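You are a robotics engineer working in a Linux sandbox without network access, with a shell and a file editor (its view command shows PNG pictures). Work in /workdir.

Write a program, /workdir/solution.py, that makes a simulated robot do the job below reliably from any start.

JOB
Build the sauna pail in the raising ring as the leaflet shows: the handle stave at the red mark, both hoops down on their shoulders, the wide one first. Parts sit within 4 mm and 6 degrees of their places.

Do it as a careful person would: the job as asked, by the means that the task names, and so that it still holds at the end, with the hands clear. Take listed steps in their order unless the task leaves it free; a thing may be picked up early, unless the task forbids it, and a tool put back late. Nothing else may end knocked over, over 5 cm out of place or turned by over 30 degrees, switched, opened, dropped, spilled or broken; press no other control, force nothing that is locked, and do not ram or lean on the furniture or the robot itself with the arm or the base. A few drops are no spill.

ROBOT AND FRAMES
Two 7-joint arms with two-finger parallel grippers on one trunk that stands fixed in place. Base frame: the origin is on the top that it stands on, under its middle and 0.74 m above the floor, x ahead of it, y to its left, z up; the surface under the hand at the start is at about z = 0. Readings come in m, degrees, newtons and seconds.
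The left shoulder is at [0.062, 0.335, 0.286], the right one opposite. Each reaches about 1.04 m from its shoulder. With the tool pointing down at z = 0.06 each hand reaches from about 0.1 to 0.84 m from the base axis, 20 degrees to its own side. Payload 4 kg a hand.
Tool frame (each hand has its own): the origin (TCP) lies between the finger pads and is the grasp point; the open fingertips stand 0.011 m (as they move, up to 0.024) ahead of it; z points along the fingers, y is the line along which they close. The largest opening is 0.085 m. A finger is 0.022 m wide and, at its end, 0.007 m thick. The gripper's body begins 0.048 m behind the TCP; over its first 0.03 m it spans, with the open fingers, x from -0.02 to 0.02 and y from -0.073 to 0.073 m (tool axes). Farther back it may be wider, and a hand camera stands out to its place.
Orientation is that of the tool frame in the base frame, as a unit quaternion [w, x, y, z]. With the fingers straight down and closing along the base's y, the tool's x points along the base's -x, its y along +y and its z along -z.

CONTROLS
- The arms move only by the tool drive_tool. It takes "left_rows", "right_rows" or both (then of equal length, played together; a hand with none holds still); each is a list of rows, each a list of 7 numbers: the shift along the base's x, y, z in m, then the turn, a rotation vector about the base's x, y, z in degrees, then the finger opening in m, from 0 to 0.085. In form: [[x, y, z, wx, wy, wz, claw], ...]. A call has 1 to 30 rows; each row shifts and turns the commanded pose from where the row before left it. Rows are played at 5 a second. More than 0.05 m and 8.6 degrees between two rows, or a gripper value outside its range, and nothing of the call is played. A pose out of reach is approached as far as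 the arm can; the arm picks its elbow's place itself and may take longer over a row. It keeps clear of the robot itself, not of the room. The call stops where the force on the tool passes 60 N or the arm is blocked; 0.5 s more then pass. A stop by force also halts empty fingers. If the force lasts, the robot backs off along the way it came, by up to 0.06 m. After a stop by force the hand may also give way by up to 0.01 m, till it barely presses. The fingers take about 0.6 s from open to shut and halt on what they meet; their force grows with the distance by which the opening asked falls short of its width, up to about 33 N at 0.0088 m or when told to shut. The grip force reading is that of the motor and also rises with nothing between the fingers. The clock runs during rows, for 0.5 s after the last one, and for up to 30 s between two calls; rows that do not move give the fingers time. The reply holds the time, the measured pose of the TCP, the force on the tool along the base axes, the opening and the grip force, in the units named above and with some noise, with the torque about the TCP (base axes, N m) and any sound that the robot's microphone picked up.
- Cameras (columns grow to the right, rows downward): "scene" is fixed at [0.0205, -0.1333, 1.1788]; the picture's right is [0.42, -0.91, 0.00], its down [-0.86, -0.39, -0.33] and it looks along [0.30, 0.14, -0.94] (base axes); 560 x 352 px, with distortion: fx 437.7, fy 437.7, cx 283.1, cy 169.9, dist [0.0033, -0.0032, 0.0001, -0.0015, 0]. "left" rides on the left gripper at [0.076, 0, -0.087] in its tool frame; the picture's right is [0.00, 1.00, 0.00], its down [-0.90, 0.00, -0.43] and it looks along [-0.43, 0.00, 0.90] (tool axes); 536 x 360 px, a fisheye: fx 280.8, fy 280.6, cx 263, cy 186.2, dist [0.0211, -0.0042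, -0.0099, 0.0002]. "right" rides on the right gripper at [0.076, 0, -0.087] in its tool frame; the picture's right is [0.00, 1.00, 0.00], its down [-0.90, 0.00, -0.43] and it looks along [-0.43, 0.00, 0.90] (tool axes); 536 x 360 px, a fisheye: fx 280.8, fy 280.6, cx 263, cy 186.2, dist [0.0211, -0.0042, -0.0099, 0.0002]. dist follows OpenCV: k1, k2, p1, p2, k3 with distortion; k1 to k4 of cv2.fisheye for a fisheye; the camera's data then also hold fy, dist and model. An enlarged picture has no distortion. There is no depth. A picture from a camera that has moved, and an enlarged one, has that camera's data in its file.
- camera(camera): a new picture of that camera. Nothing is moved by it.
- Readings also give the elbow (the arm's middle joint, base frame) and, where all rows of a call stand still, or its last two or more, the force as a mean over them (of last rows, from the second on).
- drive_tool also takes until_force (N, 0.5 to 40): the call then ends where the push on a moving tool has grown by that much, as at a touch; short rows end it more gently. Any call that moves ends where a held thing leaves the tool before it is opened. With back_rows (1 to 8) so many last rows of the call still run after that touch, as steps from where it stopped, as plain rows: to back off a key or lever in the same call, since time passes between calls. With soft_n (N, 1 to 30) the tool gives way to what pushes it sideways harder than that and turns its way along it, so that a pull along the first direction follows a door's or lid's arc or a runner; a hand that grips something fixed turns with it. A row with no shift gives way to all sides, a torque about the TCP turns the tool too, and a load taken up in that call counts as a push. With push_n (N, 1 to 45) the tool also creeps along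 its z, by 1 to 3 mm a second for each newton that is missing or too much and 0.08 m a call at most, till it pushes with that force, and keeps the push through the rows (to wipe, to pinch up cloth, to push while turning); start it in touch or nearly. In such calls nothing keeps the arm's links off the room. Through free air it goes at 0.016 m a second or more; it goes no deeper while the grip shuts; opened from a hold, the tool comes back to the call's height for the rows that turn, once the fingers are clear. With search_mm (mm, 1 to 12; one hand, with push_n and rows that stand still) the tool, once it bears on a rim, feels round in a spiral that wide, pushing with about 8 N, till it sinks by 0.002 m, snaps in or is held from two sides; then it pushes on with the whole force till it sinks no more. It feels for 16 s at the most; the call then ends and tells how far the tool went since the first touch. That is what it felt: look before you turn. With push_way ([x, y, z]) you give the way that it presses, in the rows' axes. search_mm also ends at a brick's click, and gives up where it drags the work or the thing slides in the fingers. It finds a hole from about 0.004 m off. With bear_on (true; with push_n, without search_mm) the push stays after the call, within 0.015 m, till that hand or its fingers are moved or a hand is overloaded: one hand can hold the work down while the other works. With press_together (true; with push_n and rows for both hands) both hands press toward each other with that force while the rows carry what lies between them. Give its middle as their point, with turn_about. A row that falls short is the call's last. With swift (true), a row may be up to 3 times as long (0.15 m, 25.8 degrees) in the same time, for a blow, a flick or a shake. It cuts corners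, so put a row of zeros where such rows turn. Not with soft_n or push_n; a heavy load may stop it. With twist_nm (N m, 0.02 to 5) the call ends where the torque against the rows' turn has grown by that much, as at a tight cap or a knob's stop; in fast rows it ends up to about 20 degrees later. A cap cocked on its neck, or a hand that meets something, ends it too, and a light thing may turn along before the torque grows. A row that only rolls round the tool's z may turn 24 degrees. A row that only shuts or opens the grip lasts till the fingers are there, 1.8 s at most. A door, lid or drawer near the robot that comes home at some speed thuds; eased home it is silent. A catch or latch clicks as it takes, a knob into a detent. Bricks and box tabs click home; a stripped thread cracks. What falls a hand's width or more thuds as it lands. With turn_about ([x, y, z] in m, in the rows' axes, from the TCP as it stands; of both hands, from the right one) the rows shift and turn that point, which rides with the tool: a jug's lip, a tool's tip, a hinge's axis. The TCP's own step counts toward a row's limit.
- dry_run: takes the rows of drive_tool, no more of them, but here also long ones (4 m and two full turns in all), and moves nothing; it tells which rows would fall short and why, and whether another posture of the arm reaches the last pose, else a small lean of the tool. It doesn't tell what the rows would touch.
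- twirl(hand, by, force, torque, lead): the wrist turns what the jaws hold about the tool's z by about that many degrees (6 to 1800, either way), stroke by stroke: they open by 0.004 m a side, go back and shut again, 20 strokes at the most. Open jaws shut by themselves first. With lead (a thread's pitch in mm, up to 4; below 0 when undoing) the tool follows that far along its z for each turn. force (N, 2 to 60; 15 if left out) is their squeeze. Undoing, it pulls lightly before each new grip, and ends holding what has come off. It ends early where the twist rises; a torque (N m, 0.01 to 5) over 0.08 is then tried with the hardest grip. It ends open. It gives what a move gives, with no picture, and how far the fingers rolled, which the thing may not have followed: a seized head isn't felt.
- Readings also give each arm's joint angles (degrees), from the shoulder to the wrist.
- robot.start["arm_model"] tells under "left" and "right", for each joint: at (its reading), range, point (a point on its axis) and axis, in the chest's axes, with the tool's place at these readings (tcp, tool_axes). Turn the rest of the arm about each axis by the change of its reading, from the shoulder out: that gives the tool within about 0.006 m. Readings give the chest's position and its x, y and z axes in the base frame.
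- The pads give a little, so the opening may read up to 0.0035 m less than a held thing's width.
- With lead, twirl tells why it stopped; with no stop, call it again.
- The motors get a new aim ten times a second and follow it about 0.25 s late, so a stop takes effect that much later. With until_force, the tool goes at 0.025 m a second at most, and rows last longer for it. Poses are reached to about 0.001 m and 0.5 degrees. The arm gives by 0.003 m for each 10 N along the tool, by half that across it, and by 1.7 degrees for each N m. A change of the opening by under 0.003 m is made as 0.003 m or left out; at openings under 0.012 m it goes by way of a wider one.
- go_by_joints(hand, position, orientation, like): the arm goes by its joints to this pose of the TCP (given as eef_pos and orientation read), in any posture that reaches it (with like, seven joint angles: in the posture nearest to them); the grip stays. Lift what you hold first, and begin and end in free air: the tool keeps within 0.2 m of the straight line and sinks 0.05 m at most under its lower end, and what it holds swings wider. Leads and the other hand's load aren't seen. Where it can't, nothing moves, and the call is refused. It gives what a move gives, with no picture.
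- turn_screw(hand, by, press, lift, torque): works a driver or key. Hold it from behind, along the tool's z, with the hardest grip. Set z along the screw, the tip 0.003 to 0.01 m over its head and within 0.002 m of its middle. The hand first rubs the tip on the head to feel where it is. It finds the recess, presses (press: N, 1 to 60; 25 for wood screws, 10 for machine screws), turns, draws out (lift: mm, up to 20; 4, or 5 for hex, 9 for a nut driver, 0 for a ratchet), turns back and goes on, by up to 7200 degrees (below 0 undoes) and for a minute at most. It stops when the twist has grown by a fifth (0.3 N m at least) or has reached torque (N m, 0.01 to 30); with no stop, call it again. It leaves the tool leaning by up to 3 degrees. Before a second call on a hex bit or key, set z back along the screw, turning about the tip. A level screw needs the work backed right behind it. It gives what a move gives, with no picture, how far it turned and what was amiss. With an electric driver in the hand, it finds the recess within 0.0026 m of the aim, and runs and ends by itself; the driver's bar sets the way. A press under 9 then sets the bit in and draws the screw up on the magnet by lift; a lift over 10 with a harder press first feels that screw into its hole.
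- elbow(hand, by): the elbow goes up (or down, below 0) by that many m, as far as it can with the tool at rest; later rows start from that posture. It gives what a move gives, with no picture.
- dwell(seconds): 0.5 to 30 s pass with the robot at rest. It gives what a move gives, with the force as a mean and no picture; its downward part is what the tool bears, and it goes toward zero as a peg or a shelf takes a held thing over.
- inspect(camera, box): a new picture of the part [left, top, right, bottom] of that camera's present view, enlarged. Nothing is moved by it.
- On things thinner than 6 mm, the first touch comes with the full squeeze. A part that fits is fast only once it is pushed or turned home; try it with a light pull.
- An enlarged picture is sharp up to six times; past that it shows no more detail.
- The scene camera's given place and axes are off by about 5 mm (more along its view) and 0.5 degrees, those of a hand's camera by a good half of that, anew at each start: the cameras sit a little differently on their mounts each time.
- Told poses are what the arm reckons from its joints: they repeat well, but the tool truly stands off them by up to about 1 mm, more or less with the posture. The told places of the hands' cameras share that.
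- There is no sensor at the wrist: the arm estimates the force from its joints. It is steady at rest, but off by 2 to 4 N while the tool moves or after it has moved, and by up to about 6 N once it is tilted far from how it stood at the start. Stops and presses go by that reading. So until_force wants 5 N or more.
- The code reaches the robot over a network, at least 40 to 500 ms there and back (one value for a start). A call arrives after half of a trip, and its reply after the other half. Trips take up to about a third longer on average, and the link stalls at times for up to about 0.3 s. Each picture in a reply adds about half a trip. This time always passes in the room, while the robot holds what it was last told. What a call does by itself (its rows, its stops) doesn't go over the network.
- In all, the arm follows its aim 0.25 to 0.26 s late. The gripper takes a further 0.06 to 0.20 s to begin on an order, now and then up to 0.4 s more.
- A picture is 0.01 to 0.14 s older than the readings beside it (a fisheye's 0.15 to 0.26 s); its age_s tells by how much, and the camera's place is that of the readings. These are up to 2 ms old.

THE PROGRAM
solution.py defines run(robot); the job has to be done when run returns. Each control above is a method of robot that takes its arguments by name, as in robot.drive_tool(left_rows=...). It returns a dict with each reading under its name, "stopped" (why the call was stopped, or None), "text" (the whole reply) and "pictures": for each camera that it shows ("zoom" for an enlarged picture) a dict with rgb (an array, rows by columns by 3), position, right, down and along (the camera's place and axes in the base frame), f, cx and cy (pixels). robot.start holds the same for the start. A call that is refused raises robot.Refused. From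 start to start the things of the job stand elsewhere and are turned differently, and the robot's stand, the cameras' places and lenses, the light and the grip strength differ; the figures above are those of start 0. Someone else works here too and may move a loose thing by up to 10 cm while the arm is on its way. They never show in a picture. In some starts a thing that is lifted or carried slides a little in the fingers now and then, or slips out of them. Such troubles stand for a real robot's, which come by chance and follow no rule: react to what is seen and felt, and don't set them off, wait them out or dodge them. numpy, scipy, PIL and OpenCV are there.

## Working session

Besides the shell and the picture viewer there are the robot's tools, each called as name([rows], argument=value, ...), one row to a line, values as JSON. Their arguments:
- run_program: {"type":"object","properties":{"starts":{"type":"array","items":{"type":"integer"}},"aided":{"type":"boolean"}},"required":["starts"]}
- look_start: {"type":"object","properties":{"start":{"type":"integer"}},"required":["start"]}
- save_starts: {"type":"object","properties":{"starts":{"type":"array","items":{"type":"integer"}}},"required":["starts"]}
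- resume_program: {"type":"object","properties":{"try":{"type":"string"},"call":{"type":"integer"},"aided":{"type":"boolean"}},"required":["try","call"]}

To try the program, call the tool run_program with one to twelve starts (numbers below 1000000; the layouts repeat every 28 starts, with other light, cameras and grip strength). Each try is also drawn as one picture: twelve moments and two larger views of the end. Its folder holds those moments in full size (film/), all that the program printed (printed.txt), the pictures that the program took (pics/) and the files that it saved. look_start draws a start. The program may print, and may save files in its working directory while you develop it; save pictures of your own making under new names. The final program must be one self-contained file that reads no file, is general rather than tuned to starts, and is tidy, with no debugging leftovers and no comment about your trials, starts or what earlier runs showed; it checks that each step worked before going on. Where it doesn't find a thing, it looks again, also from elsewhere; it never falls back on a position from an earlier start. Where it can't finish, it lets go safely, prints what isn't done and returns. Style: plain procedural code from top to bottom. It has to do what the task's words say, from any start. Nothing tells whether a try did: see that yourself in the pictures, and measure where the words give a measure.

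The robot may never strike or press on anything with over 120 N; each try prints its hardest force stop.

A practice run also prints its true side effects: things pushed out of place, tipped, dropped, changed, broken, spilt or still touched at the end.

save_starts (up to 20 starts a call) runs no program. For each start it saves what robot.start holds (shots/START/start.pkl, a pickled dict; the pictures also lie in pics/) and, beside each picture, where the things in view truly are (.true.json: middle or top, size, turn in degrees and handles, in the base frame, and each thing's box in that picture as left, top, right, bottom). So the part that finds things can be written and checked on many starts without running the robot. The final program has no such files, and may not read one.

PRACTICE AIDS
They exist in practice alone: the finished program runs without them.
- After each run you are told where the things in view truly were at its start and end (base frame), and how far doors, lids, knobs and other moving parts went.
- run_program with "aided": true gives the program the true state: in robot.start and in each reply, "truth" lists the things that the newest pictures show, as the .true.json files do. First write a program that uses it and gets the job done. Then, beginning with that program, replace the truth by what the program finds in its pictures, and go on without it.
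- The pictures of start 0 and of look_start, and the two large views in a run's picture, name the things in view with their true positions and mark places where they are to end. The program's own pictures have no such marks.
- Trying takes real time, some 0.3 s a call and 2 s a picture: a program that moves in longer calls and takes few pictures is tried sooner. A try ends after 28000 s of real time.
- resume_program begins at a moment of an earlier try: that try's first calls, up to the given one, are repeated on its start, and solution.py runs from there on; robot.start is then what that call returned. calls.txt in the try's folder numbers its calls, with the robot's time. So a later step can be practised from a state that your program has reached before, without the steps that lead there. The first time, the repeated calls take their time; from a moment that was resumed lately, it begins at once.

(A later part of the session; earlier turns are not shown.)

View /workdir/tmp/a.png

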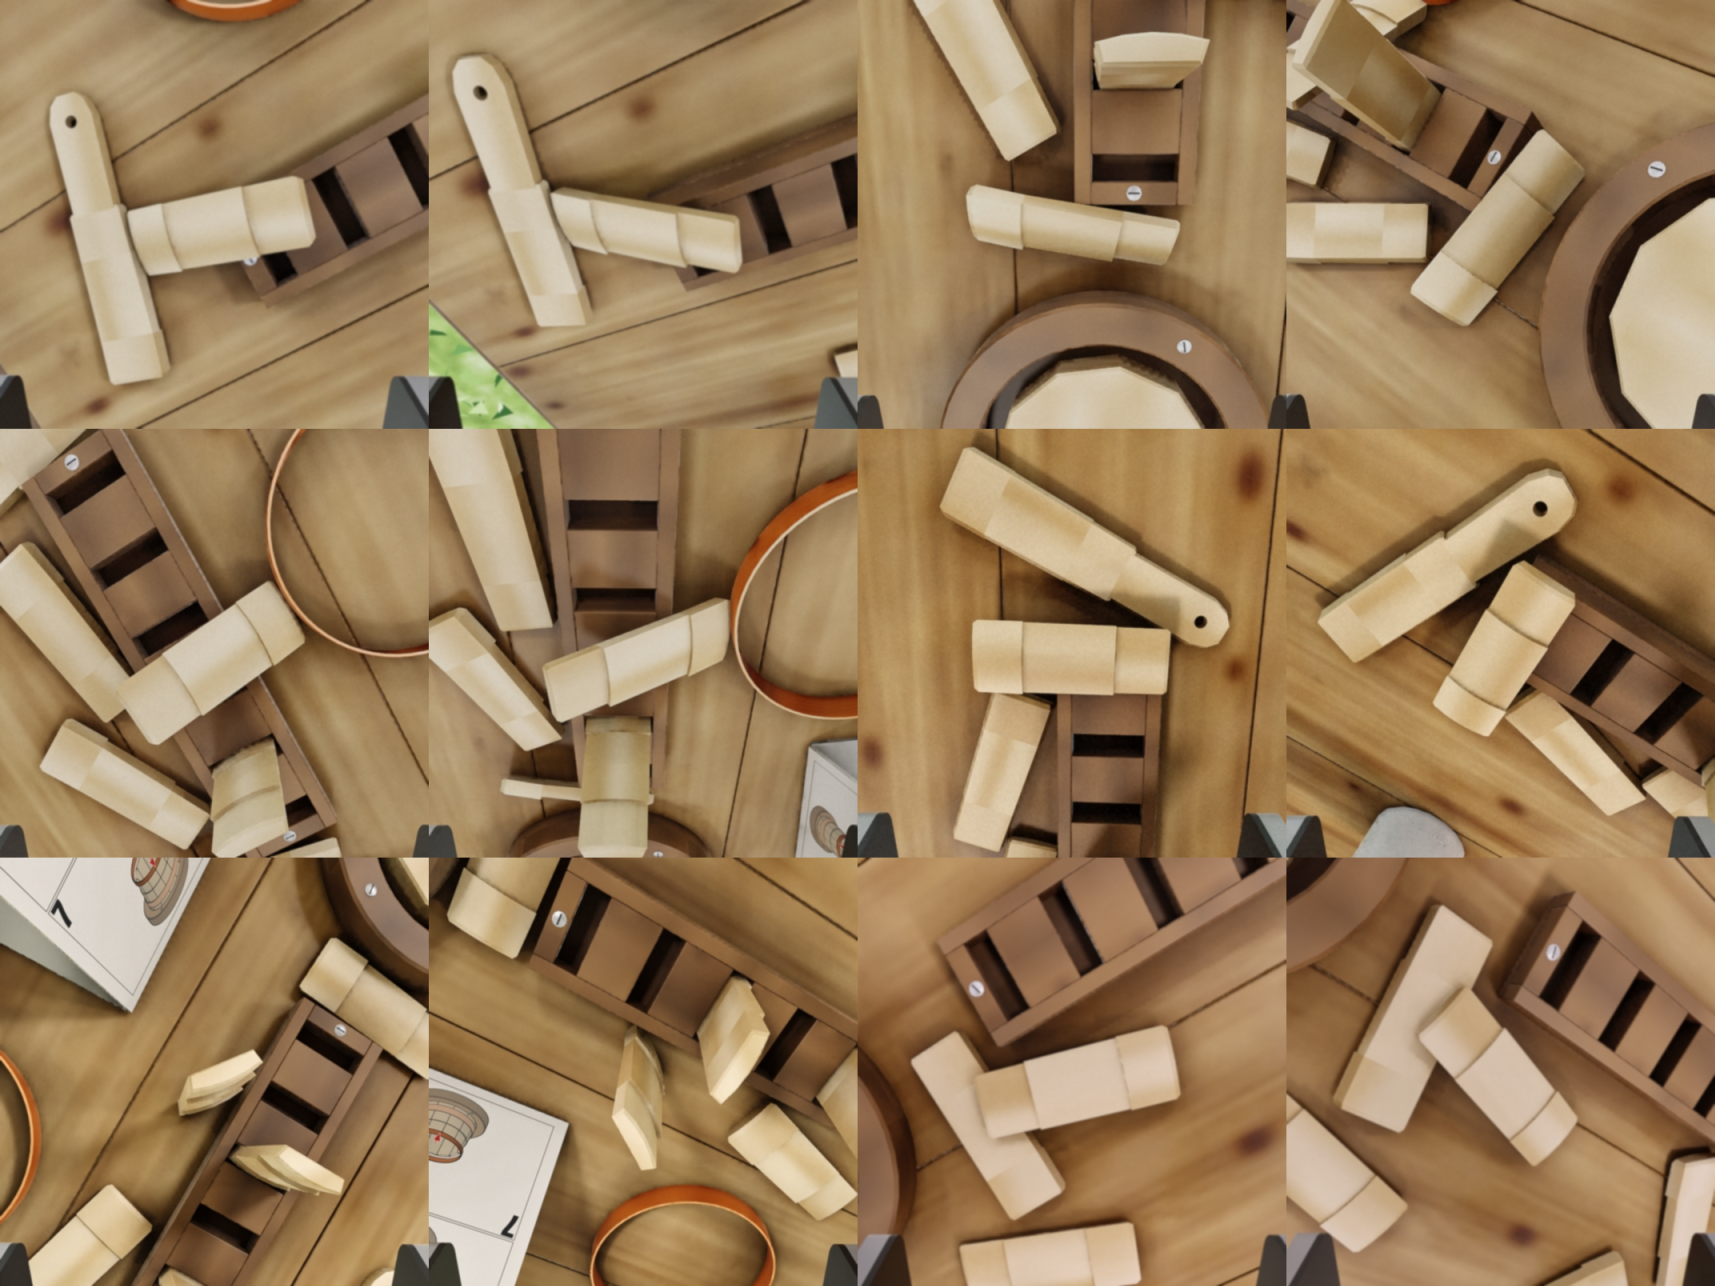

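```bash
cd /workdir && ls -la . src tools tmp data && cat src/00_head.py src/10_arms.py
```

```text
.:
total 84
drwxr-xr-x 10 agent agent  4096 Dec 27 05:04 .
drwxr-xr-x 22 root  root   4096 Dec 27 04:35 ..
drwxr-xr-x  2 agent agent  4096 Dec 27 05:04 data
-rw-r--r--  1 agent agent  3189 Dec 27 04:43 devlib.py
drwxr-xr-x  2 agent agent  4096 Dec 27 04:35 pics
drwxr-xr-x 16 agent agent  4096 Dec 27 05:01 runs
drwxr-xr-x 16 agent agent  4096 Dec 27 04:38 shots
-rw-r--r--  1 agent agent 33472 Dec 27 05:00 solution.py
drwxr-xr-x  2 agent agent  4096 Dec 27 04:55 src
drwxr-xr-x  3 agent agent  4096 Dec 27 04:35 start0
drwxr-xr-x  2 agent agent  4096 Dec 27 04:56 tmp
drwxr-xr-x  2 agent agent  4096 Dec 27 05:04 tools

data:
total 278208
drwxr-xr-x  2 agent agent     4096 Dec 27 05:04 .
drwxr-xr-x 10 agent agent     4096 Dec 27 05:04 ..
-rw-r--r--  1 agent agent      619 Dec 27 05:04 0.cal
-rw-r--r--  1 agent agent 33861554 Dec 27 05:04 0.pkl
-rw-r--r--  1 agent agent      619 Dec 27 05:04 1.cal
-rw-r--r--  1 agent agent 26919869 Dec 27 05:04 1.pkl
-rw-r--r--  1 agent agent      619 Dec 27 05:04 10.cal
-rw-r--r--  1 agent agent 26919870 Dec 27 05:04 10.pkl
-rw-r--r--  1 agent agent      619 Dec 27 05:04 12.cal
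-rw-r--r--  1 agent agent 30390721 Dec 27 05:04 12.pkl
-rw-r--r--  1 agent agent      619 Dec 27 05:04 13.cal
-rw-r--r--  1 agent agent 26919867 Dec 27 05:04 13.pkl
-rw-r--r--  1 agent agent      619 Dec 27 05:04 2.cal
-rw-r--r--  1 agent agent 28655293 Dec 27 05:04 2.pkl
-rw-r--r--  1 agent agent      619 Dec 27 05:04 4.cal
-rw-r--r--  1 agent agent 26919864 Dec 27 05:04 4.pkl
-rw-r--r--  1 agent agent      619 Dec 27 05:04 5.cal
-rw-r--r--  1 agent agent 30390707 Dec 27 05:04 5.pkl
-rw-r--r--  1 agent agent      619 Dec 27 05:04 7.cal
-rw-r--r--  1 agent agent 25184434 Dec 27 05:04 7.pkl
-rw-r--r--  1 agent agent      619 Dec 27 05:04 9.cal
-rw-r--r--  1 agent agent 28655290 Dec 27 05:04 9.pkl

src:
total 52
drwxr-xr-x  2 agent agent 4096 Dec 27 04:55 .
drwxr-xr-x 10 agent agent 4096 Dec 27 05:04 ..
-rw-r--r--  1 agent agent 3362 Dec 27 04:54 00_head.py
-rw-r--r--  1 agent agent 4546 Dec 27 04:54 10_arms.py
-rw-r--r--  1 agent agent 4616 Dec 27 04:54 20_collide.py
-rw-r--r--  1 agent agent 5372 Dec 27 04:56 30_move.py
-rw-r--r--  1 agent agent 7675 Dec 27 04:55 40_pictures.py
-rw-r--r--  1 agent agent 5082 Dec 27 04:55 50_ring.py

tmp:
total 22516
drwxr-xr-x  2 agent agent     4096 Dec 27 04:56 .
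drwxr-xr-x 10 agent agent     4096 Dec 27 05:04 ..
-rw-r--r--  1 agent agent  2716219 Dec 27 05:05 a.png
-rw-r--r--  1 agent agent  1495822 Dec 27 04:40 b.png
-rw-r--r--  1 agent agent     2819 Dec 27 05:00 drv_collect.py
-rw-r--r--  1 agent agent 18804744 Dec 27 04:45 log004.pkl
-rw-r--r--  1 agent agent      252 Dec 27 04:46 ring004.pkl
-rw-r--r--  1 agent agent     1963 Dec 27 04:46 ringfit.py
-rw-r--r--  1 agent agent     3676 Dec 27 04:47 stavefit.py
-rw-r--r--  1 agent agent     1016 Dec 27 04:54 t_kin.py

tools:
total 24
drwxr-xr-x  2 agent agent 4096 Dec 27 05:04 .
drwxr-xr-x 10 agent agent 4096 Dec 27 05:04 ..
-rw-r--r--  1 agent agent 3302 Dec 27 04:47 mfit.py
-rwxr-xr-x  1 agent agent   87 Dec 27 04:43 mk.sh
-rw-r--r--  1 agent agent  678 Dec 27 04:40 mont.py
-rw-r--r--  1 agent agent 1549 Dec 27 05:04 offline.py
"""Builds the sauna pail in the raising ring.

The hand cameras find the ring, the staves and the hoops. A standing stave is taken by its top;
a lying one is lifted by its edges and passed to the other hand. The staves go into the groove
one after another, starting with the handle stave at the red mark; then the hoops are put on.
All lengths are in metres, and poses are 4 x 4 matrices in the base frame.
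"""
import time
from types import SimpleNamespace

import cv2
import numpy as np
from scipy import ndimage
from scipy.optimize import least_squares
from scipy.spatial import ConvexHull
from scipy.spatial.transform import Rotation

HANDS = ("left", "right")
OTHER = {"left": "right", "right": "left"}
OPEN = 0.085

STAVES = 11
SECTOR = 360.0 / STAVES
LEAN = 4.0                  # of a stave's inner face towards the pail's axis, degrees
HALF_LENGTH = 0.0575        # from a stave's origin to its foot
STAVE_RADIUS = 0.0668       # from the pail's axis to a stave's origin
GROOVE_FLOOR = 0.008
RING_TOP = 0.032
RING_OUTER = 0.101
RAIL_TOP = 0.28

S = SimpleNamespace()       # the robot's latest readings and what is known of the table


class Setback(Exception):
    """A step did not work out."""


# ---------------------------------------------------------------- poses

def unit(v):
    v = np.asarray(v, float)
    return v / np.maximum(np.linalg.norm(v, axis=-1, keepdims=True), 1e-12)


def pose(rotation, position):
    rotation, position = np.asarray(rotation, float), np.asarray(position, float)
    T = np.zeros(np.broadcast_shapes(rotation.shape[:-2], position.shape[:-1]) + (4, 4))
    T[..., :3, :3], T[..., :3, 3], T[..., 3, 3] = rotation, position, 1.0
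    return T


def shift(x=0.0, y=0.0, z=0.0):
    return pose(np.eye(3), np.stack(np.broadcast_arrays(x, y, z), -1))


def turn(axis, degrees):
    """The turn about the axis "x", "y" or "z"; degrees may be an array."""
    angle = np.radians(degrees)
    i, j = {"x": (1, 2), "y": (2, 0), "z": (0, 1)}[axis]
    T = np.tile(np.eye(4), np.shape(angle) + (1, 1))
    T[..., i, i] = T[..., j, j] = np.cos(angle)
    T[..., j, i], T[..., i, j] = np.sin(angle), -np.sin(angle)
    return T


def nudge(six):
    """The pose for a shift and a rotation vector in radians."""
    return pose(Rotation.from_rotvec(six[..., 3:]).as_matrix(), six[..., :3])


def inverse(T):
    back = np.swapaxes(T[..., :3, :3], -1, -2)
    return pose(back, -(back @ T[..., :3, 3:])[..., 0])


def placed(T, points):
    return np.asarray(points) @ np.swapaxes(T[..., :3, :3], -1, -2) + (
        T[..., None, :3, 3] if np.ndim(points) > 1 else T[..., :3, 3])


def facing(z, x, position):
    """The pose with this z axis and its x axis as near to x as can be."""
    z = unit(z)
    y = unit(np.cross(z, x))
    return pose(np.stack([np.cross(y, z), y, z], -1), position)


def difference(start, goal):
    """Shift and rotation vector (radians) from one pose to another, along the base's axes."""
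    spin = goal[..., :3, :3] @ np.swapaxes(start[..., :3, :3], -1, -2)
    return np.concatenate([goal[..., :3, 3] - start[..., :3, 3],
                           Rotation.from_matrix(spin).as_rotvec()], -1)


def apart(a, b):
    """Distance and angle in degrees between two poses."""
    d = difference(a, b)
    return np.linalg.norm(d[..., :3], axis=-1), np.degrees(np.linalg.norm(d[..., 3:], axis=-1))


# ---------------------------------------------------------------- the arms' kinematics

def arm_model(hand):
    """The arm's joints and tool as they stand with all readings at zero."""
    told = S.robot.start["arm_model"][hand]
    points = np.array(told["point"] + [told["tcp"]]) + S.robot.start["chest position"]
    axes = np.array(told["axis"] + told["tool_axes"])
    for j, angle in enumerate(np.radians(told["at"])):
        back = Rotation.from_rotvec(-angle * unit(axes[j]))
        points[j + 1:] = back.apply(points[j + 1:] - points[j]) + points[j]
        axes[j + 1:] = back.apply(axes[j + 1:])
    axes = np.round(axes)
    return SimpleNamespace(points=points[:7], axes=axes[:7], signs=axes[:7].sum(1),
                           tool=pose(axes[7:].T, points[7]), limits=np.array(told["range"]))


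def links(hand, joints):
    """For postures (n, 7): how each link is displaced from the zero posture (n, 7, 4, 4)."""
    arm = S.arms[hand]
    frames, T = [], np.eye(4)
    for j in range(7):
        step = turn("zy"[j % 2], arm.signs[j] * joints[:, j])
        step[:, :3, 3] = arm.points[j] - step[:, :3, :3] @ arm.points[j]
        T = T @ step
        frames.append(T)
    return np.stack(frames, 1)


def tool_poses(hand, joints):
    return links(hand, joints)[:, 6] @ S.arms[hand].tool


def joint_room(hand, joints):
    """Degrees from the nearest joint limit."""
    limits = S.arms[hand].limits
    return np.minimum(joints - limits[:, 0], limits[:, 1] - joints).min(-1)


def settle(hand, joints, goals):
    """The postures nearest to these that reach the goals, and whether they do."""
    arm = S.arms[hand]
    for _ in range(7):
        frames = links(hand, joints)
        tool = frames[:, 6] @ arm.tool
        error = difference(tool, goals) * [1, 1, 1, 0.3, 0.3, 0.3]
        axes = (frames[..., :3, :3] @ arm.axes[..., None])[..., 0]
        points = (frames[..., :3, :3] @ arm.points[..., None])[..., 0] + frames[..., :3, 3]
        rates = np.concatenate([np.cross(axes, tool[:, None, :3, 3] - points), 0.3 * axes], -1)
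        normal = np.swapaxes(rates, 1, 2) @ rates + 1e-4 * np.eye(6)
        step = (rates @ np.linalg.solve(normal, error[..., None]))[..., 0]
        joints = joints + np.clip(np.degrees(step), -20, 20)
    return joints, np.linalg.norm(error, axis=1) < 0.0005


def euler_pair(R):
    """Both z-y-z angle sets of rotations, in degrees, along a new last but one axis."""
    first = np.degrees(np.stack([np.arctan2(R[..., 1, 2], R[..., 0, 2]),
                                 np.arccos(np.clip(R[..., 2, 2], -1, 1)),
                                 np.arctan2(R[..., 2, 1], -R[..., 2, 0])], -1))
    second = (first * [1, -1, 1] + [360, 180, 360]) % 360 - 180
    return np.stack([first, second], -2)


def postures(hand, goals):
    """Rough postures for tool poses (n, 4, 4): the goal's index, the joints and a strain."""
    arm = S.arms[hand]
    shoulder = np.r_[arm.points[0, :2], arm.points[1, 2]]
    upper, fore = arm.points[3, 2] - arm.points[1, 2], arm.points[5, 2] - arm.points[3, 2]
    line = goals[:, :3, 3] - (arm.tool[2, 3] - arm.points[5, 2]) * goals[:, :3, 2] - shoulder
    span = np.linalg.norm(line, axis=1)
    bend = np.degrees(np.arccos(np.clip((span**2 - upper**2 - fore**2) / (2 * upper * fore), -1, 1)))
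    index = np.flatnonzero((bend > 14) & (bend < arm.limits[3, 1] - 2))
    swivel = np.arange(-180.0, 180.0, 15.0)
    index, swivel = np.repeat(index, len(swivel)), np.tile(swivel, len(index))
    lift = np.degrees(np.arccos((upper**2 + span[index]**2 - fore**2) / (2 * upper * span[index])))
    upper_arm = facing(line[index], [0, 0, -1], [0, 0, 0]) @ turn("z", swivel) @ turn("y", -lift)
    keep = upper_arm[:, 2, 2] > -0.1
    index, upper_arm = index[keep], upper_arm[keep]
    wrist = inverse(upper_arm @ turn("y", bend[index])) @ goals[index] @ inverse(arm.tool)
    joints = np.zeros((len(index), 2, 2, 7))
    joints[..., :3] = euler_pair(upper_arm)[:, :, None]
    joints[..., 3] = bend[index, None, None]
    joints[..., 4:] = euler_pair(wrist)[:, None]
    joints, index = joints.reshape(-1, 7) * arm.signs, np.repeat(index, 4)
    room = joint_room(hand, joints)
    strain = (1.5 * (1 - np.repeat(upper_arm[:, 2, 2], 4)) + np.maximum(0, 22 - room) / 12
              + np.maximum(0, 15 - np.abs(joints[:, 5])) / 15 + 0.4 * (joints[:, 1] < 0))
    return index[room > 2], joints[room > 2], strain[room > 2]


def effort(start, joints):
    return np.linalg.norm((joints - start) * [1.3, 1.3, 1, 1, 0.7, 0.7, 0.5], axis=-1) / 150
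```

```bash
cd /workdir && cat src/20_collide.py src/30_move.py src/40_pictures.py
```

```text
# ---------------------------------------------------------------- clearances
# The robot is a set of balls (x, y, z, radius), the room a set of boxes (pose, half sizes).

def finger_reach(opening):
    """How far the fingertips stand ahead of the TCP."""
    return 0.024 - 0.0572 + np.sqrt(0.0572**2 - (opening / 2 - 0.0056)**2)


def hand_balls(opening):
    """The gripper with its camera, in the tool frame."""
    y, tip = opening / 2, finger_reach(opening)
    finger = [(x, y + 0.0035, tip - back, 0.0036) for x in (-0.0075, 0, 0.0075) for back in (0.0036, 0.01)]
    finger += [(x, y + 0.007, tip - back, 0.007) for x in (-0.0045, 0.0045) for back in (0.014, 0.024, 0.034)]
    finger += [(0, y + 0.022, tip - 0.052, 0.014), (0, y / 2 + 0.043, tip / 2 - 0.066, 0.015),
               (0, 0.056, -0.083, 0.016), (0, y / 2 + 0.014, tip / 2 - 0.072, 0.02),
               (0, 0.03, -0.095, 0.022), (0.06, 0.025, -0.166, 0.029)]
    body = [(0, 0, -0.115, 0.04), (0, 0, -0.15, 0.042), (-0.04, 0, -0.099, 0.021),
            (-0.04, 0, -0.119, 0.021), (0.083, 0, -0.103, 0.025), (0.053, 0, -0.113, 0.013)]
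    return np.vstack([finger, np.array(finger) * [1, -1, 1, 1], body])


def arm_balls(hand, frames):
    """The arm from its foot to its wrist (n, 21, 4)."""
    arm = S.arms[hand]
    height = arm.points[:, 2]
    parts = [(0, 0.04, 0.056), (0, 0.12, 0.052), (0, 0.2, 0.052), (1, height[1], 0.062)]
    parts += [(1, height[1] + z, 0.052) for z in (0.07, 0.13, 0.19)]
    parts += [(2, height[1] + z, 0.052) for z in (0.25, 0.305, 0.36)] + [(2, height[3], 0.062)]
    parts += [(3, height[3] + z, 0.05) for z in (0.06, 0.11, 0.16)]
    parts += [(4, height[3] + z, 0.044) for z in (0.21, 0.26)] + [(4, height[5], 0.052)]
    parts += [(5, height[5] + z, 0.043) for z in (0.04, 0.075, 0.105, 0.135)]
    link, z, radius = np.array(parts).T
    points = np.c_[np.tile(arm.points[0, :2], (len(z), 1)), z, np.ones(len(z))]
    centres = (frames[:, link.astype(int)] @ points[..., None])[..., 0]
    centres[..., 3] = radius
    return centres


def mast_balls():
    up = np.arange(0.03, 1.0, 0.04)
    rod = np.c_[-0.2 * np.maximum(up - 0.11, 0), 0 * up, up, np.where(up < 0.12, 0.05, 0.03)]
    return np.vstack([rod, [(0.06, 0, 0.11, 0.035), (-0.13, 0, 0.92, 0.1)]])


def moved_balls(T, balls):
    centres = placed(T, balls[:, :3])
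    return np.concatenate([centres, np.broadcast_to(balls[:, 3:], centres.shape[:-1] + (1,))], -1)


def box_gap(balls, boxes):
    """The least distance of each set of balls (n, m, 4) from the boxes."""
    gap = np.full(len(balls), 1.0)
    centres = balls[..., :3].reshape(-1, 3)
    low, high = centres.min(0) - 0.11, centres.max(0) + 0.11
    for T, half in boxes:
        extent = np.abs(T[:3, :3]) @ half
        if np.all(T[:3, 3] + extent > low) and np.all(T[:3, 3] - extent < high):
            out = np.abs((centres - T[:3, 3]) @ T[:3, :3]) - half
            deepest = np.maximum(np.maximum(out[:, 0], out[:, 1]), out[:, 2])
            np.maximum(out, 0, out=out)
            distance = np.sqrt(np.einsum("ij,ij->i", out, out)) + np.minimum(deepest, 0)
            gap = np.minimum(gap, (distance.reshape(len(balls), -1) - balls[..., 3]).min(1))
    return gap


def ball_gap(a, b):
    """The least distance between sets of balls (n, m, 4) and (n or none, k, 4)."""
    squared = ((a[..., :3]**2).sum(-1)[..., None] + (b[..., :3]**2).sum(-1)[..., None, :]
               - 2 * a[..., :3] @ np.swapaxes(b[..., :3], -1, -2))
    return (np.sqrt(np.maximum(squared, 0)) - a[..., 3:] - b[..., None, :, 3]).min((-1, -2))


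def whole_arm(hand, joints, tool_balls):
    """Balls of the arm and of the tool for postures (n, 7)."""
    frames = links(hand, joints)
    return arm_balls(hand, frames), moved_balls(frames[:, 6] @ S.arms[hand].tool, tool_balls)


def standing_arm(hand):
    return np.concatenate(whole_arm(hand, S.joints[hand][None], carried_balls(hand)), 1)[0]


def arm_gap(hand, joints, tool_balls, boxes, other, tool_margin=0.0):
    """Clearance of postures from the boxes, the table, the mast, the arm itself and other balls.

    The tool counts as tool_margin farther from the boxes and the table than it is."""
    arm, tool = whole_arm(hand, joints, tool_balls)
    moving = np.concatenate([arm[:, 4:], tool], 1)
    return np.min([box_gap(arm[:, 4:], boxes), (arm[:, 4:, 2] - arm[:, 4:, 3]).min(1),
                   box_gap(tool, boxes) + tool_margin, (tool[..., 2] - tool[..., 3]).min(1) + tool_margin,
                   ball_gap(moving, np.vstack([mast_balls(), other])),
                   ball_gap(moving[:, 12:], arm[:, :8])], 0)


# ---------------------------------------------------------------- moving

def note(reply):
    """Keeps the readings of a reply."""
    for hand in HANDS:
        w, x, y, z = reply[hand + "_orientation"]
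        S.tool[hand] = pose(Rotation.from_quat([x, y, z, w]).as_matrix(), reply[hand + "_eef_pos"])
        S.joints[hand] = np.array(reply[hand + "_joint angles"], float)
        S.width[hand] = reply[hand + "_grip_width"]
        S.force[hand] = np.array(reply[hand + "_contact_force"])
        if reply["stopped"] or hand not in S.aim:
            S.aim[hand] = S.tool[hand]
    return reply["stopped"]


def drive(hand, goal, step=0.02, **options):
    """Moves the tool along a straight line; returns why it was stopped, if it was."""
    way = difference(S.aim[hand], goal)
    way[3:] = np.degrees(way[3:])
    count = int(max(np.linalg.norm(way[:3]) / step, np.linalg.norm(way[3:]) / (250 * step))) + 1
    S.aim[hand] = goal
    for done in range(0, count, 30):
        rows = [(way / count).tolist() + [S.claw[hand]]] * min(30, count - done)
        stopped = note(S.robot.drive_tool(**{hand + "_rows": rows}, **options))
        if stopped:
            return stopped
    return None


def set_fingers(hand, opening):
    S.claw[hand] = float(opening)
    note(S.robot.drive_tool(**{hand + "_rows": [[0.0] * 6 + [S.claw[hand]]] * 2}))


def joint_path(hand, goal):
    """Postures from the present one to the goal, with free straight lines between them."""
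    start, balls = S.joints[hand], carried_balls(hand)
    boxes, other = obstacles(), standing_arm(OTHER[hand])
    ends = arm_gap(hand, np.array([start, goal]), balls, boxes, other, -0.01)

    def free(a, b):
        line = np.linspace(a, b, int(np.abs(b - a).max() / 2.5) + 3)
        wanted = np.minimum(0.012, np.minimum(ends[0] - 0.003 + 0.15 * effort(start, line),
                                              ends[1] - 0.003 + 0.15 * effort(goal, line)))
        return all((arm_gap(hand, line[i::4], balls, boxes, other, -0.01) > wanted[i::4]).all()
                   for i in range(min(4, len(line))))

    if free(start, goal):
        return [goal]
    limits = S.arms[hand].limits
    routes = [[start]], [[goal]]
    for attempt in range(250):
        side = attempt % 2
        base = start + S.random.random() * (goal - start) + S.random.normal(0, 12 + attempt / 5, 7)
        via = np.clip(base, limits[:, 0] + 6, limits[:, 1] - 6)
        near, far = (min(routes[k], key=lambda route: effort(route[-1], via)) for k in (side, 1 - side))
        if free(near[-1], via):
            routes[side].append(near + [via])
            if free(via, far[-1]):
                path = (near + [via] + far[::-1])[::1 - 2 * side]
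                short = [path[0]]
                while len(path) > 1:
                    reach = next(k for k in range(len(path) - 1, 0, -1) if k == 1 or free(path[0], path[k]))
                    path = path[reach:]
                    short.append(path[0])
                return short[1:]
    raise Setback(f"no free way for the {hand} arm")


def swing(hand, goal):
    """Goes straight to a posture, in pieces over which the tool keeps near a straight line."""
    line = tool_poses(hand, np.linspace(S.joints[hand], goal, 13))
    track = line[:, :3, 3]
    stray = np.linalg.norm(track - np.linspace(track[0], track[-1], 13), axis=1).max()
    if stray > 0.12 or track[:, 2].min() < min(track[0, 2], track[-1, 2]) - 0.03:
        swing(hand, (S.joints[hand] + goal) / 2)
        swing(hand, goal)
        return
    x, y, z, w = Rotation.from_matrix(line[-1, :3, :3]).as_quat().tolist()
    try:
        reply = S.robot.go_by_joints(hand=hand, position=track[-1].tolist(),
                                     orientation=[w, x, y, z], like=goal.tolist())
    except S.robot.Refused as refusal:
        raise Setback(f"the {hand} arm's move was refused: {refusal}")
    S.aim[hand] = line[-1]
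    stopped = note(reply)
    if stopped:
        raise Setback(f"the {hand} arm was stopped: {stopped}")


def travel(hand, goal):
    if np.abs(goal - S.joints[hand]).max() > 1.0:
        for posture in joint_path(hand, goal):
            swing(hand, posture)


def choose(hand, sequences, costs, balls, boxes, other, tool_margin=0.0, start=None):
    """Picks from sequences of tool poses (n, k, 4, 4) a cheap one that the arm can follow freely.

    Returns its index, its postures (k, 7) and its whole cost, or None."""
    if not len(sequences):
        return None
    index, joints, strain = postures(hand, sequences[:, -1])
    total = np.asarray(costs)[index] + strain + effort(S.joints[hand] if start is None else start, joints)
    order = np.argsort(total)[:1500]
    for first in range(0, len(order), 100):
        batch = order[first:first + 100]
        posture, good, track = joints[batch], np.ones(len(batch), bool), []
        for k in reversed(range(sequences.shape[1])):
            posture, reached = settle(hand, posture, sequences[index[batch], k])
            good &= reached & (joint_room(hand, posture) > 3)
            if good.any():
                good[good] = arm_gap(hand, posture[good], balls, boxes, other, tool_margin) > 0.015
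            track.insert(0, posture)
        if good.any():
            best = np.argmax(good)
            return index[batch[best]], np.array(track)[:, best], total[batch[best]]
    return None


# ---------------------------------------------------------------- pictures

def camera_pose(raw):
    return facing(raw["along"], raw["right"], raw["position"])


def project(pic, points):
    """Pixel columns and rows of points in the base frame."""
    seen = (points - pic.eye[:3, 3]) @ pic.eye[:3, :3]
    return seen[..., :2] / np.maximum(seen[..., 2:], 1e-3) * pic.f + pic.centre


def sample(image, pixels):
    """The image's values at pixels (..., 2), zero outside of it."""
    flat = pixels.reshape(-1, 2).astype(np.float32)
    padded = np.vstack([flat, np.zeros((-len(flat) % 512, 2), np.float32)]).reshape(-1, 512, 2)
    values = cv2.remap(image, padded, None, cv2.INTER_LINEAR).reshape((-1,) + image.shape[2:])
    return values[:len(flat)].reshape(pixels.shape[:-1] + image.shape[2:])


def in_view(pic, points):
    """Whether points lie inside of the picture and are not behind the robot."""
    pixels = np.clip(project(pic, points), 0, np.array(pic.robot.shape[::-1]) - 1).astype(int)
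    return pic.robot[pixels[..., 1], pixels[..., 0]] > np.linalg.norm(points - pic.eye[:3, 3], axis=-1)


def develop(hand, raw, balls):
    """A picture with its camera, its colours levelled, and how far off the robot is in each pixel."""
    rgb = cv2.GaussianBlur(raw["rgb"].astype(np.float32), (0, 0), 0.8)
    told = camera_pose(raw)
    pic = SimpleNamespace(hand=hand, told=told, eye=told @ S.mount_error[hand], f=raw["f"],
                          centre=np.array([raw["cx"], raw["cy"]]), rgb=rgb / np.percentile(rgb, 80),
                          robot=np.full(rgb.shape[:2], 9.0, np.float32))
    seen = placed(inverse(pic.eye), balls[:, :3])
    for k in np.argsort(-np.linalg.norm(seen, axis=1)):
        radius, distance = 1.1 * balls[k, 3] + 0.001, np.linalg.norm(seen[k])
        if seen[k, 2] > 1.2 * radius:
            angles = np.arange(0.0, 360.0, 30.0)
            rim = placed(facing(seen[k], [1, 0, 0], seen[k]) @ turn("z", angles), [1.03 * radius, 0, 0])
            outline = project(pic, placed(pic.eye, rim))
            cv2.fillConvexPoly(pic.robot, np.clip(outline, -9000, 9000).astype(np.int32), float(distance))
    pic.robot[:4] = pic.robot[-4:] = pic.robot[:, :4] = pic.robot[:, -4:] = 0.0
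    return pic


def snap(hand, target, radius):
    """An enlarged picture of what lies within a radius of the target."""
    whole = S.robot.start["pictures"][hand]
    seen = placed(inverse(S.tool[hand] @ S.mount[hand]), target)
    off_axis = np.arctan2(np.linalg.norm(seen[:2]), seen[2])
    middle = np.array([whole["cx"], whole["cy"]]) + whole["f"] * off_axis * unit(seen[:2])
    size = np.array(whole["rgb"].shape[1::-1])
    half = min(whole["f"] * np.arctan(radius / np.linalg.norm(seen)), size[1] / 2)
    middle = np.clip(middle, half, size - half)
    time.sleep(0.3)
    reply = S.robot.inspect(camera=hand, box=np.r_[middle - half, middle + half].astype(int).tolist())
    balls = [mast_balls()]
    for side in HANDS:
        balls += [part[0] for part in whole_arm(side, S.joints[side][None], hand_balls(S.width[side]))]
    return develop(hand, reply["pictures"]["zoom"], np.vstack(balls))


def viewpoints(hand, target, directions, distance):
    """Tool poses (n, 12, 4, 4) that show the target clear of the fingers, from each direction."""
    directions = unit(directions)
    eyes = facing(-directions, [1, 0.01, 0], target + directions * np.reshape(distance, (-1, 1)))
    return eyes[:, None] @ turn("z", np.arange(0.0, 360.0, 30.0)) @ turn("x", -8) @ inverse(S.mount[hand])


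def upward(tilt, heading):
    """Directions that lean from the vertical by tilt towards heading, in degrees."""
    tilt, heading = np.broadcast_arrays(tilt, heading)
    return (turn("z", heading.ravel()) @ turn("y", tilt.ravel()))[:, :3, 2]


def look(hand, target, directions, distance, radius, costs=0.0):
    """Moves a camera to see the target from the cheapest of the directions; None if it cannot."""
    poses = viewpoints(hand, target, directions, distance)
    costs = np.broadcast_to(np.reshape(costs, (-1, 1)), poses.shape[:2])
    best = choose(hand, poses.reshape(-1, 1, 4, 4), costs.ravel(), carried_balls(hand), obstacles(),
                  standing_arm(OTHER[hand]), -0.01)
    if best is None:
        return None
    travel(hand, best[1][0])
    return snap(hand, target, radius)


def plan_view(pic, height, low, high, cell):
    """The picture as laid onto a level plane (x by y by colour), and where it shows that plane."""
    x, y = np.meshgrid(np.arange(low[0], high[0], cell), np.arange(low[1], high[1], cell), indexing="ij")
    points = np.stack([x, y, np.full_like(x, height)], -1)
    return sample(pic.rgb, project(pic, points)), in_view(pic, points)


def find_edges(pic, points, tangents, outward, mix, reach):
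    """Seeks, across each point's edge and within reach of it, the steepest fall in colour.

    Where a point's mix of colour channels is all zero, any change of colour counts.
    Returns the pixels found, the edges' normals in the picture and the edges' strengths."""
    pixels = project(pic, points)
    along = unit(project(pic, points + 1e-4 * tangents) - pixels)
    normal = along[:, ::-1] * [1, -1]
    normal *= np.where(((project(pic, points + 1e-4 * outward) - pixels) * normal).sum(1) < 0, -1, 1)[:, None]
    span = max(1.5, reach * pic.f / np.linalg.norm(points.mean(0) - pic.eye[:3, 3]))
    steps = np.arange(-np.ceil(span) - 1.5, np.ceil(span) + 1.6, 0.5)
    line = pixels[:, None] + steps[:, None] * normal[:, None]
    colours = sum(sample(pic.rgb, line + k * along[:, None]) for k in (-1.5, 0, 1.5)) / 3
    fall, steps = colours[:, :-4] - colours[:, 4:], steps[2:-2]
    strength = np.where(mix.any(1)[:, None], (fall * mix[:, None]).sum(-1), np.sqrt((fall**2).mean(-1)))
    peak = (strength[:, 1:-1] >= strength[:, :-2]) & (strength[:, 1:-1] > strength[:, 2:])
    merit = peak * np.sqrt(np.maximum(strength[:, 1:-1], 0)) * np.exp(-0.5 * (steps[1:-1] / span)**2)
    rows, k = np.arange(len(points)), merit.argmax(1) + 1
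    before, at, after = strength[rows, k - 1], strength[rows, k], strength[rows, k + 1]
    offset = steps[k] + 0.25 * np.clip((after - before) / np.maximum(2 * at - before - after, 1e-6), -1, 1)
    return pixels + offset[:, None] * normal, normal, at * (merit.max(1) > 0) * in_view(pic, points)


def misfit(pic, points, found):
    """How far, in metres, the points lie off the edges that were found for them."""
    pixels, normal, _ = found
    distance = np.linalg.norm(points - pic.eye[:3, 3], axis=-1)
    return ((project(pic, points) - pixels) * normal).sum(-1) * distance / pic.f


def behind(eye, points, boxes):
    """Whether boxes hide the points from the eye."""
    hidden = np.zeros(len(points), bool)
    for T, half in boxes:
        origin = (eye - T[:3, 3]) @ T[:3, :3]
        ray = (points - eye) @ T[:3, :3] + 1e-12
        enter, leave = (-np.sign(ray) * half - origin) / ray, (np.sign(ray) * half - origin) / ray
        hidden |= (enter.max(1) < np.minimum(leave.min(1), 0.995)) & (leave.min(1) > 0)
    return hidden


def polygon_edges(corners, spacing, mix):
    """Points, tangents, outward directions and colour mix along a level anticlockwise polygon."""
    rows = []
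    for a, b in zip(corners, np.roll(corners, -1, 0)):
        count = int(np.linalg.norm(b - a) / spacing) + 1
        tangent = unit(b - a)
        rows += [[a + (b - a) * (k + 0.5) / count, tangent, np.cross(tangent, [0, 0, 1]), mix]
                 for k in range(count)]
    return np.array(rows, float)


def circle(radius, z, count, start=0.0):
    return placed(turn("z", start + np.arange(count) * 360.0 / count), [radius, 0, z])
```

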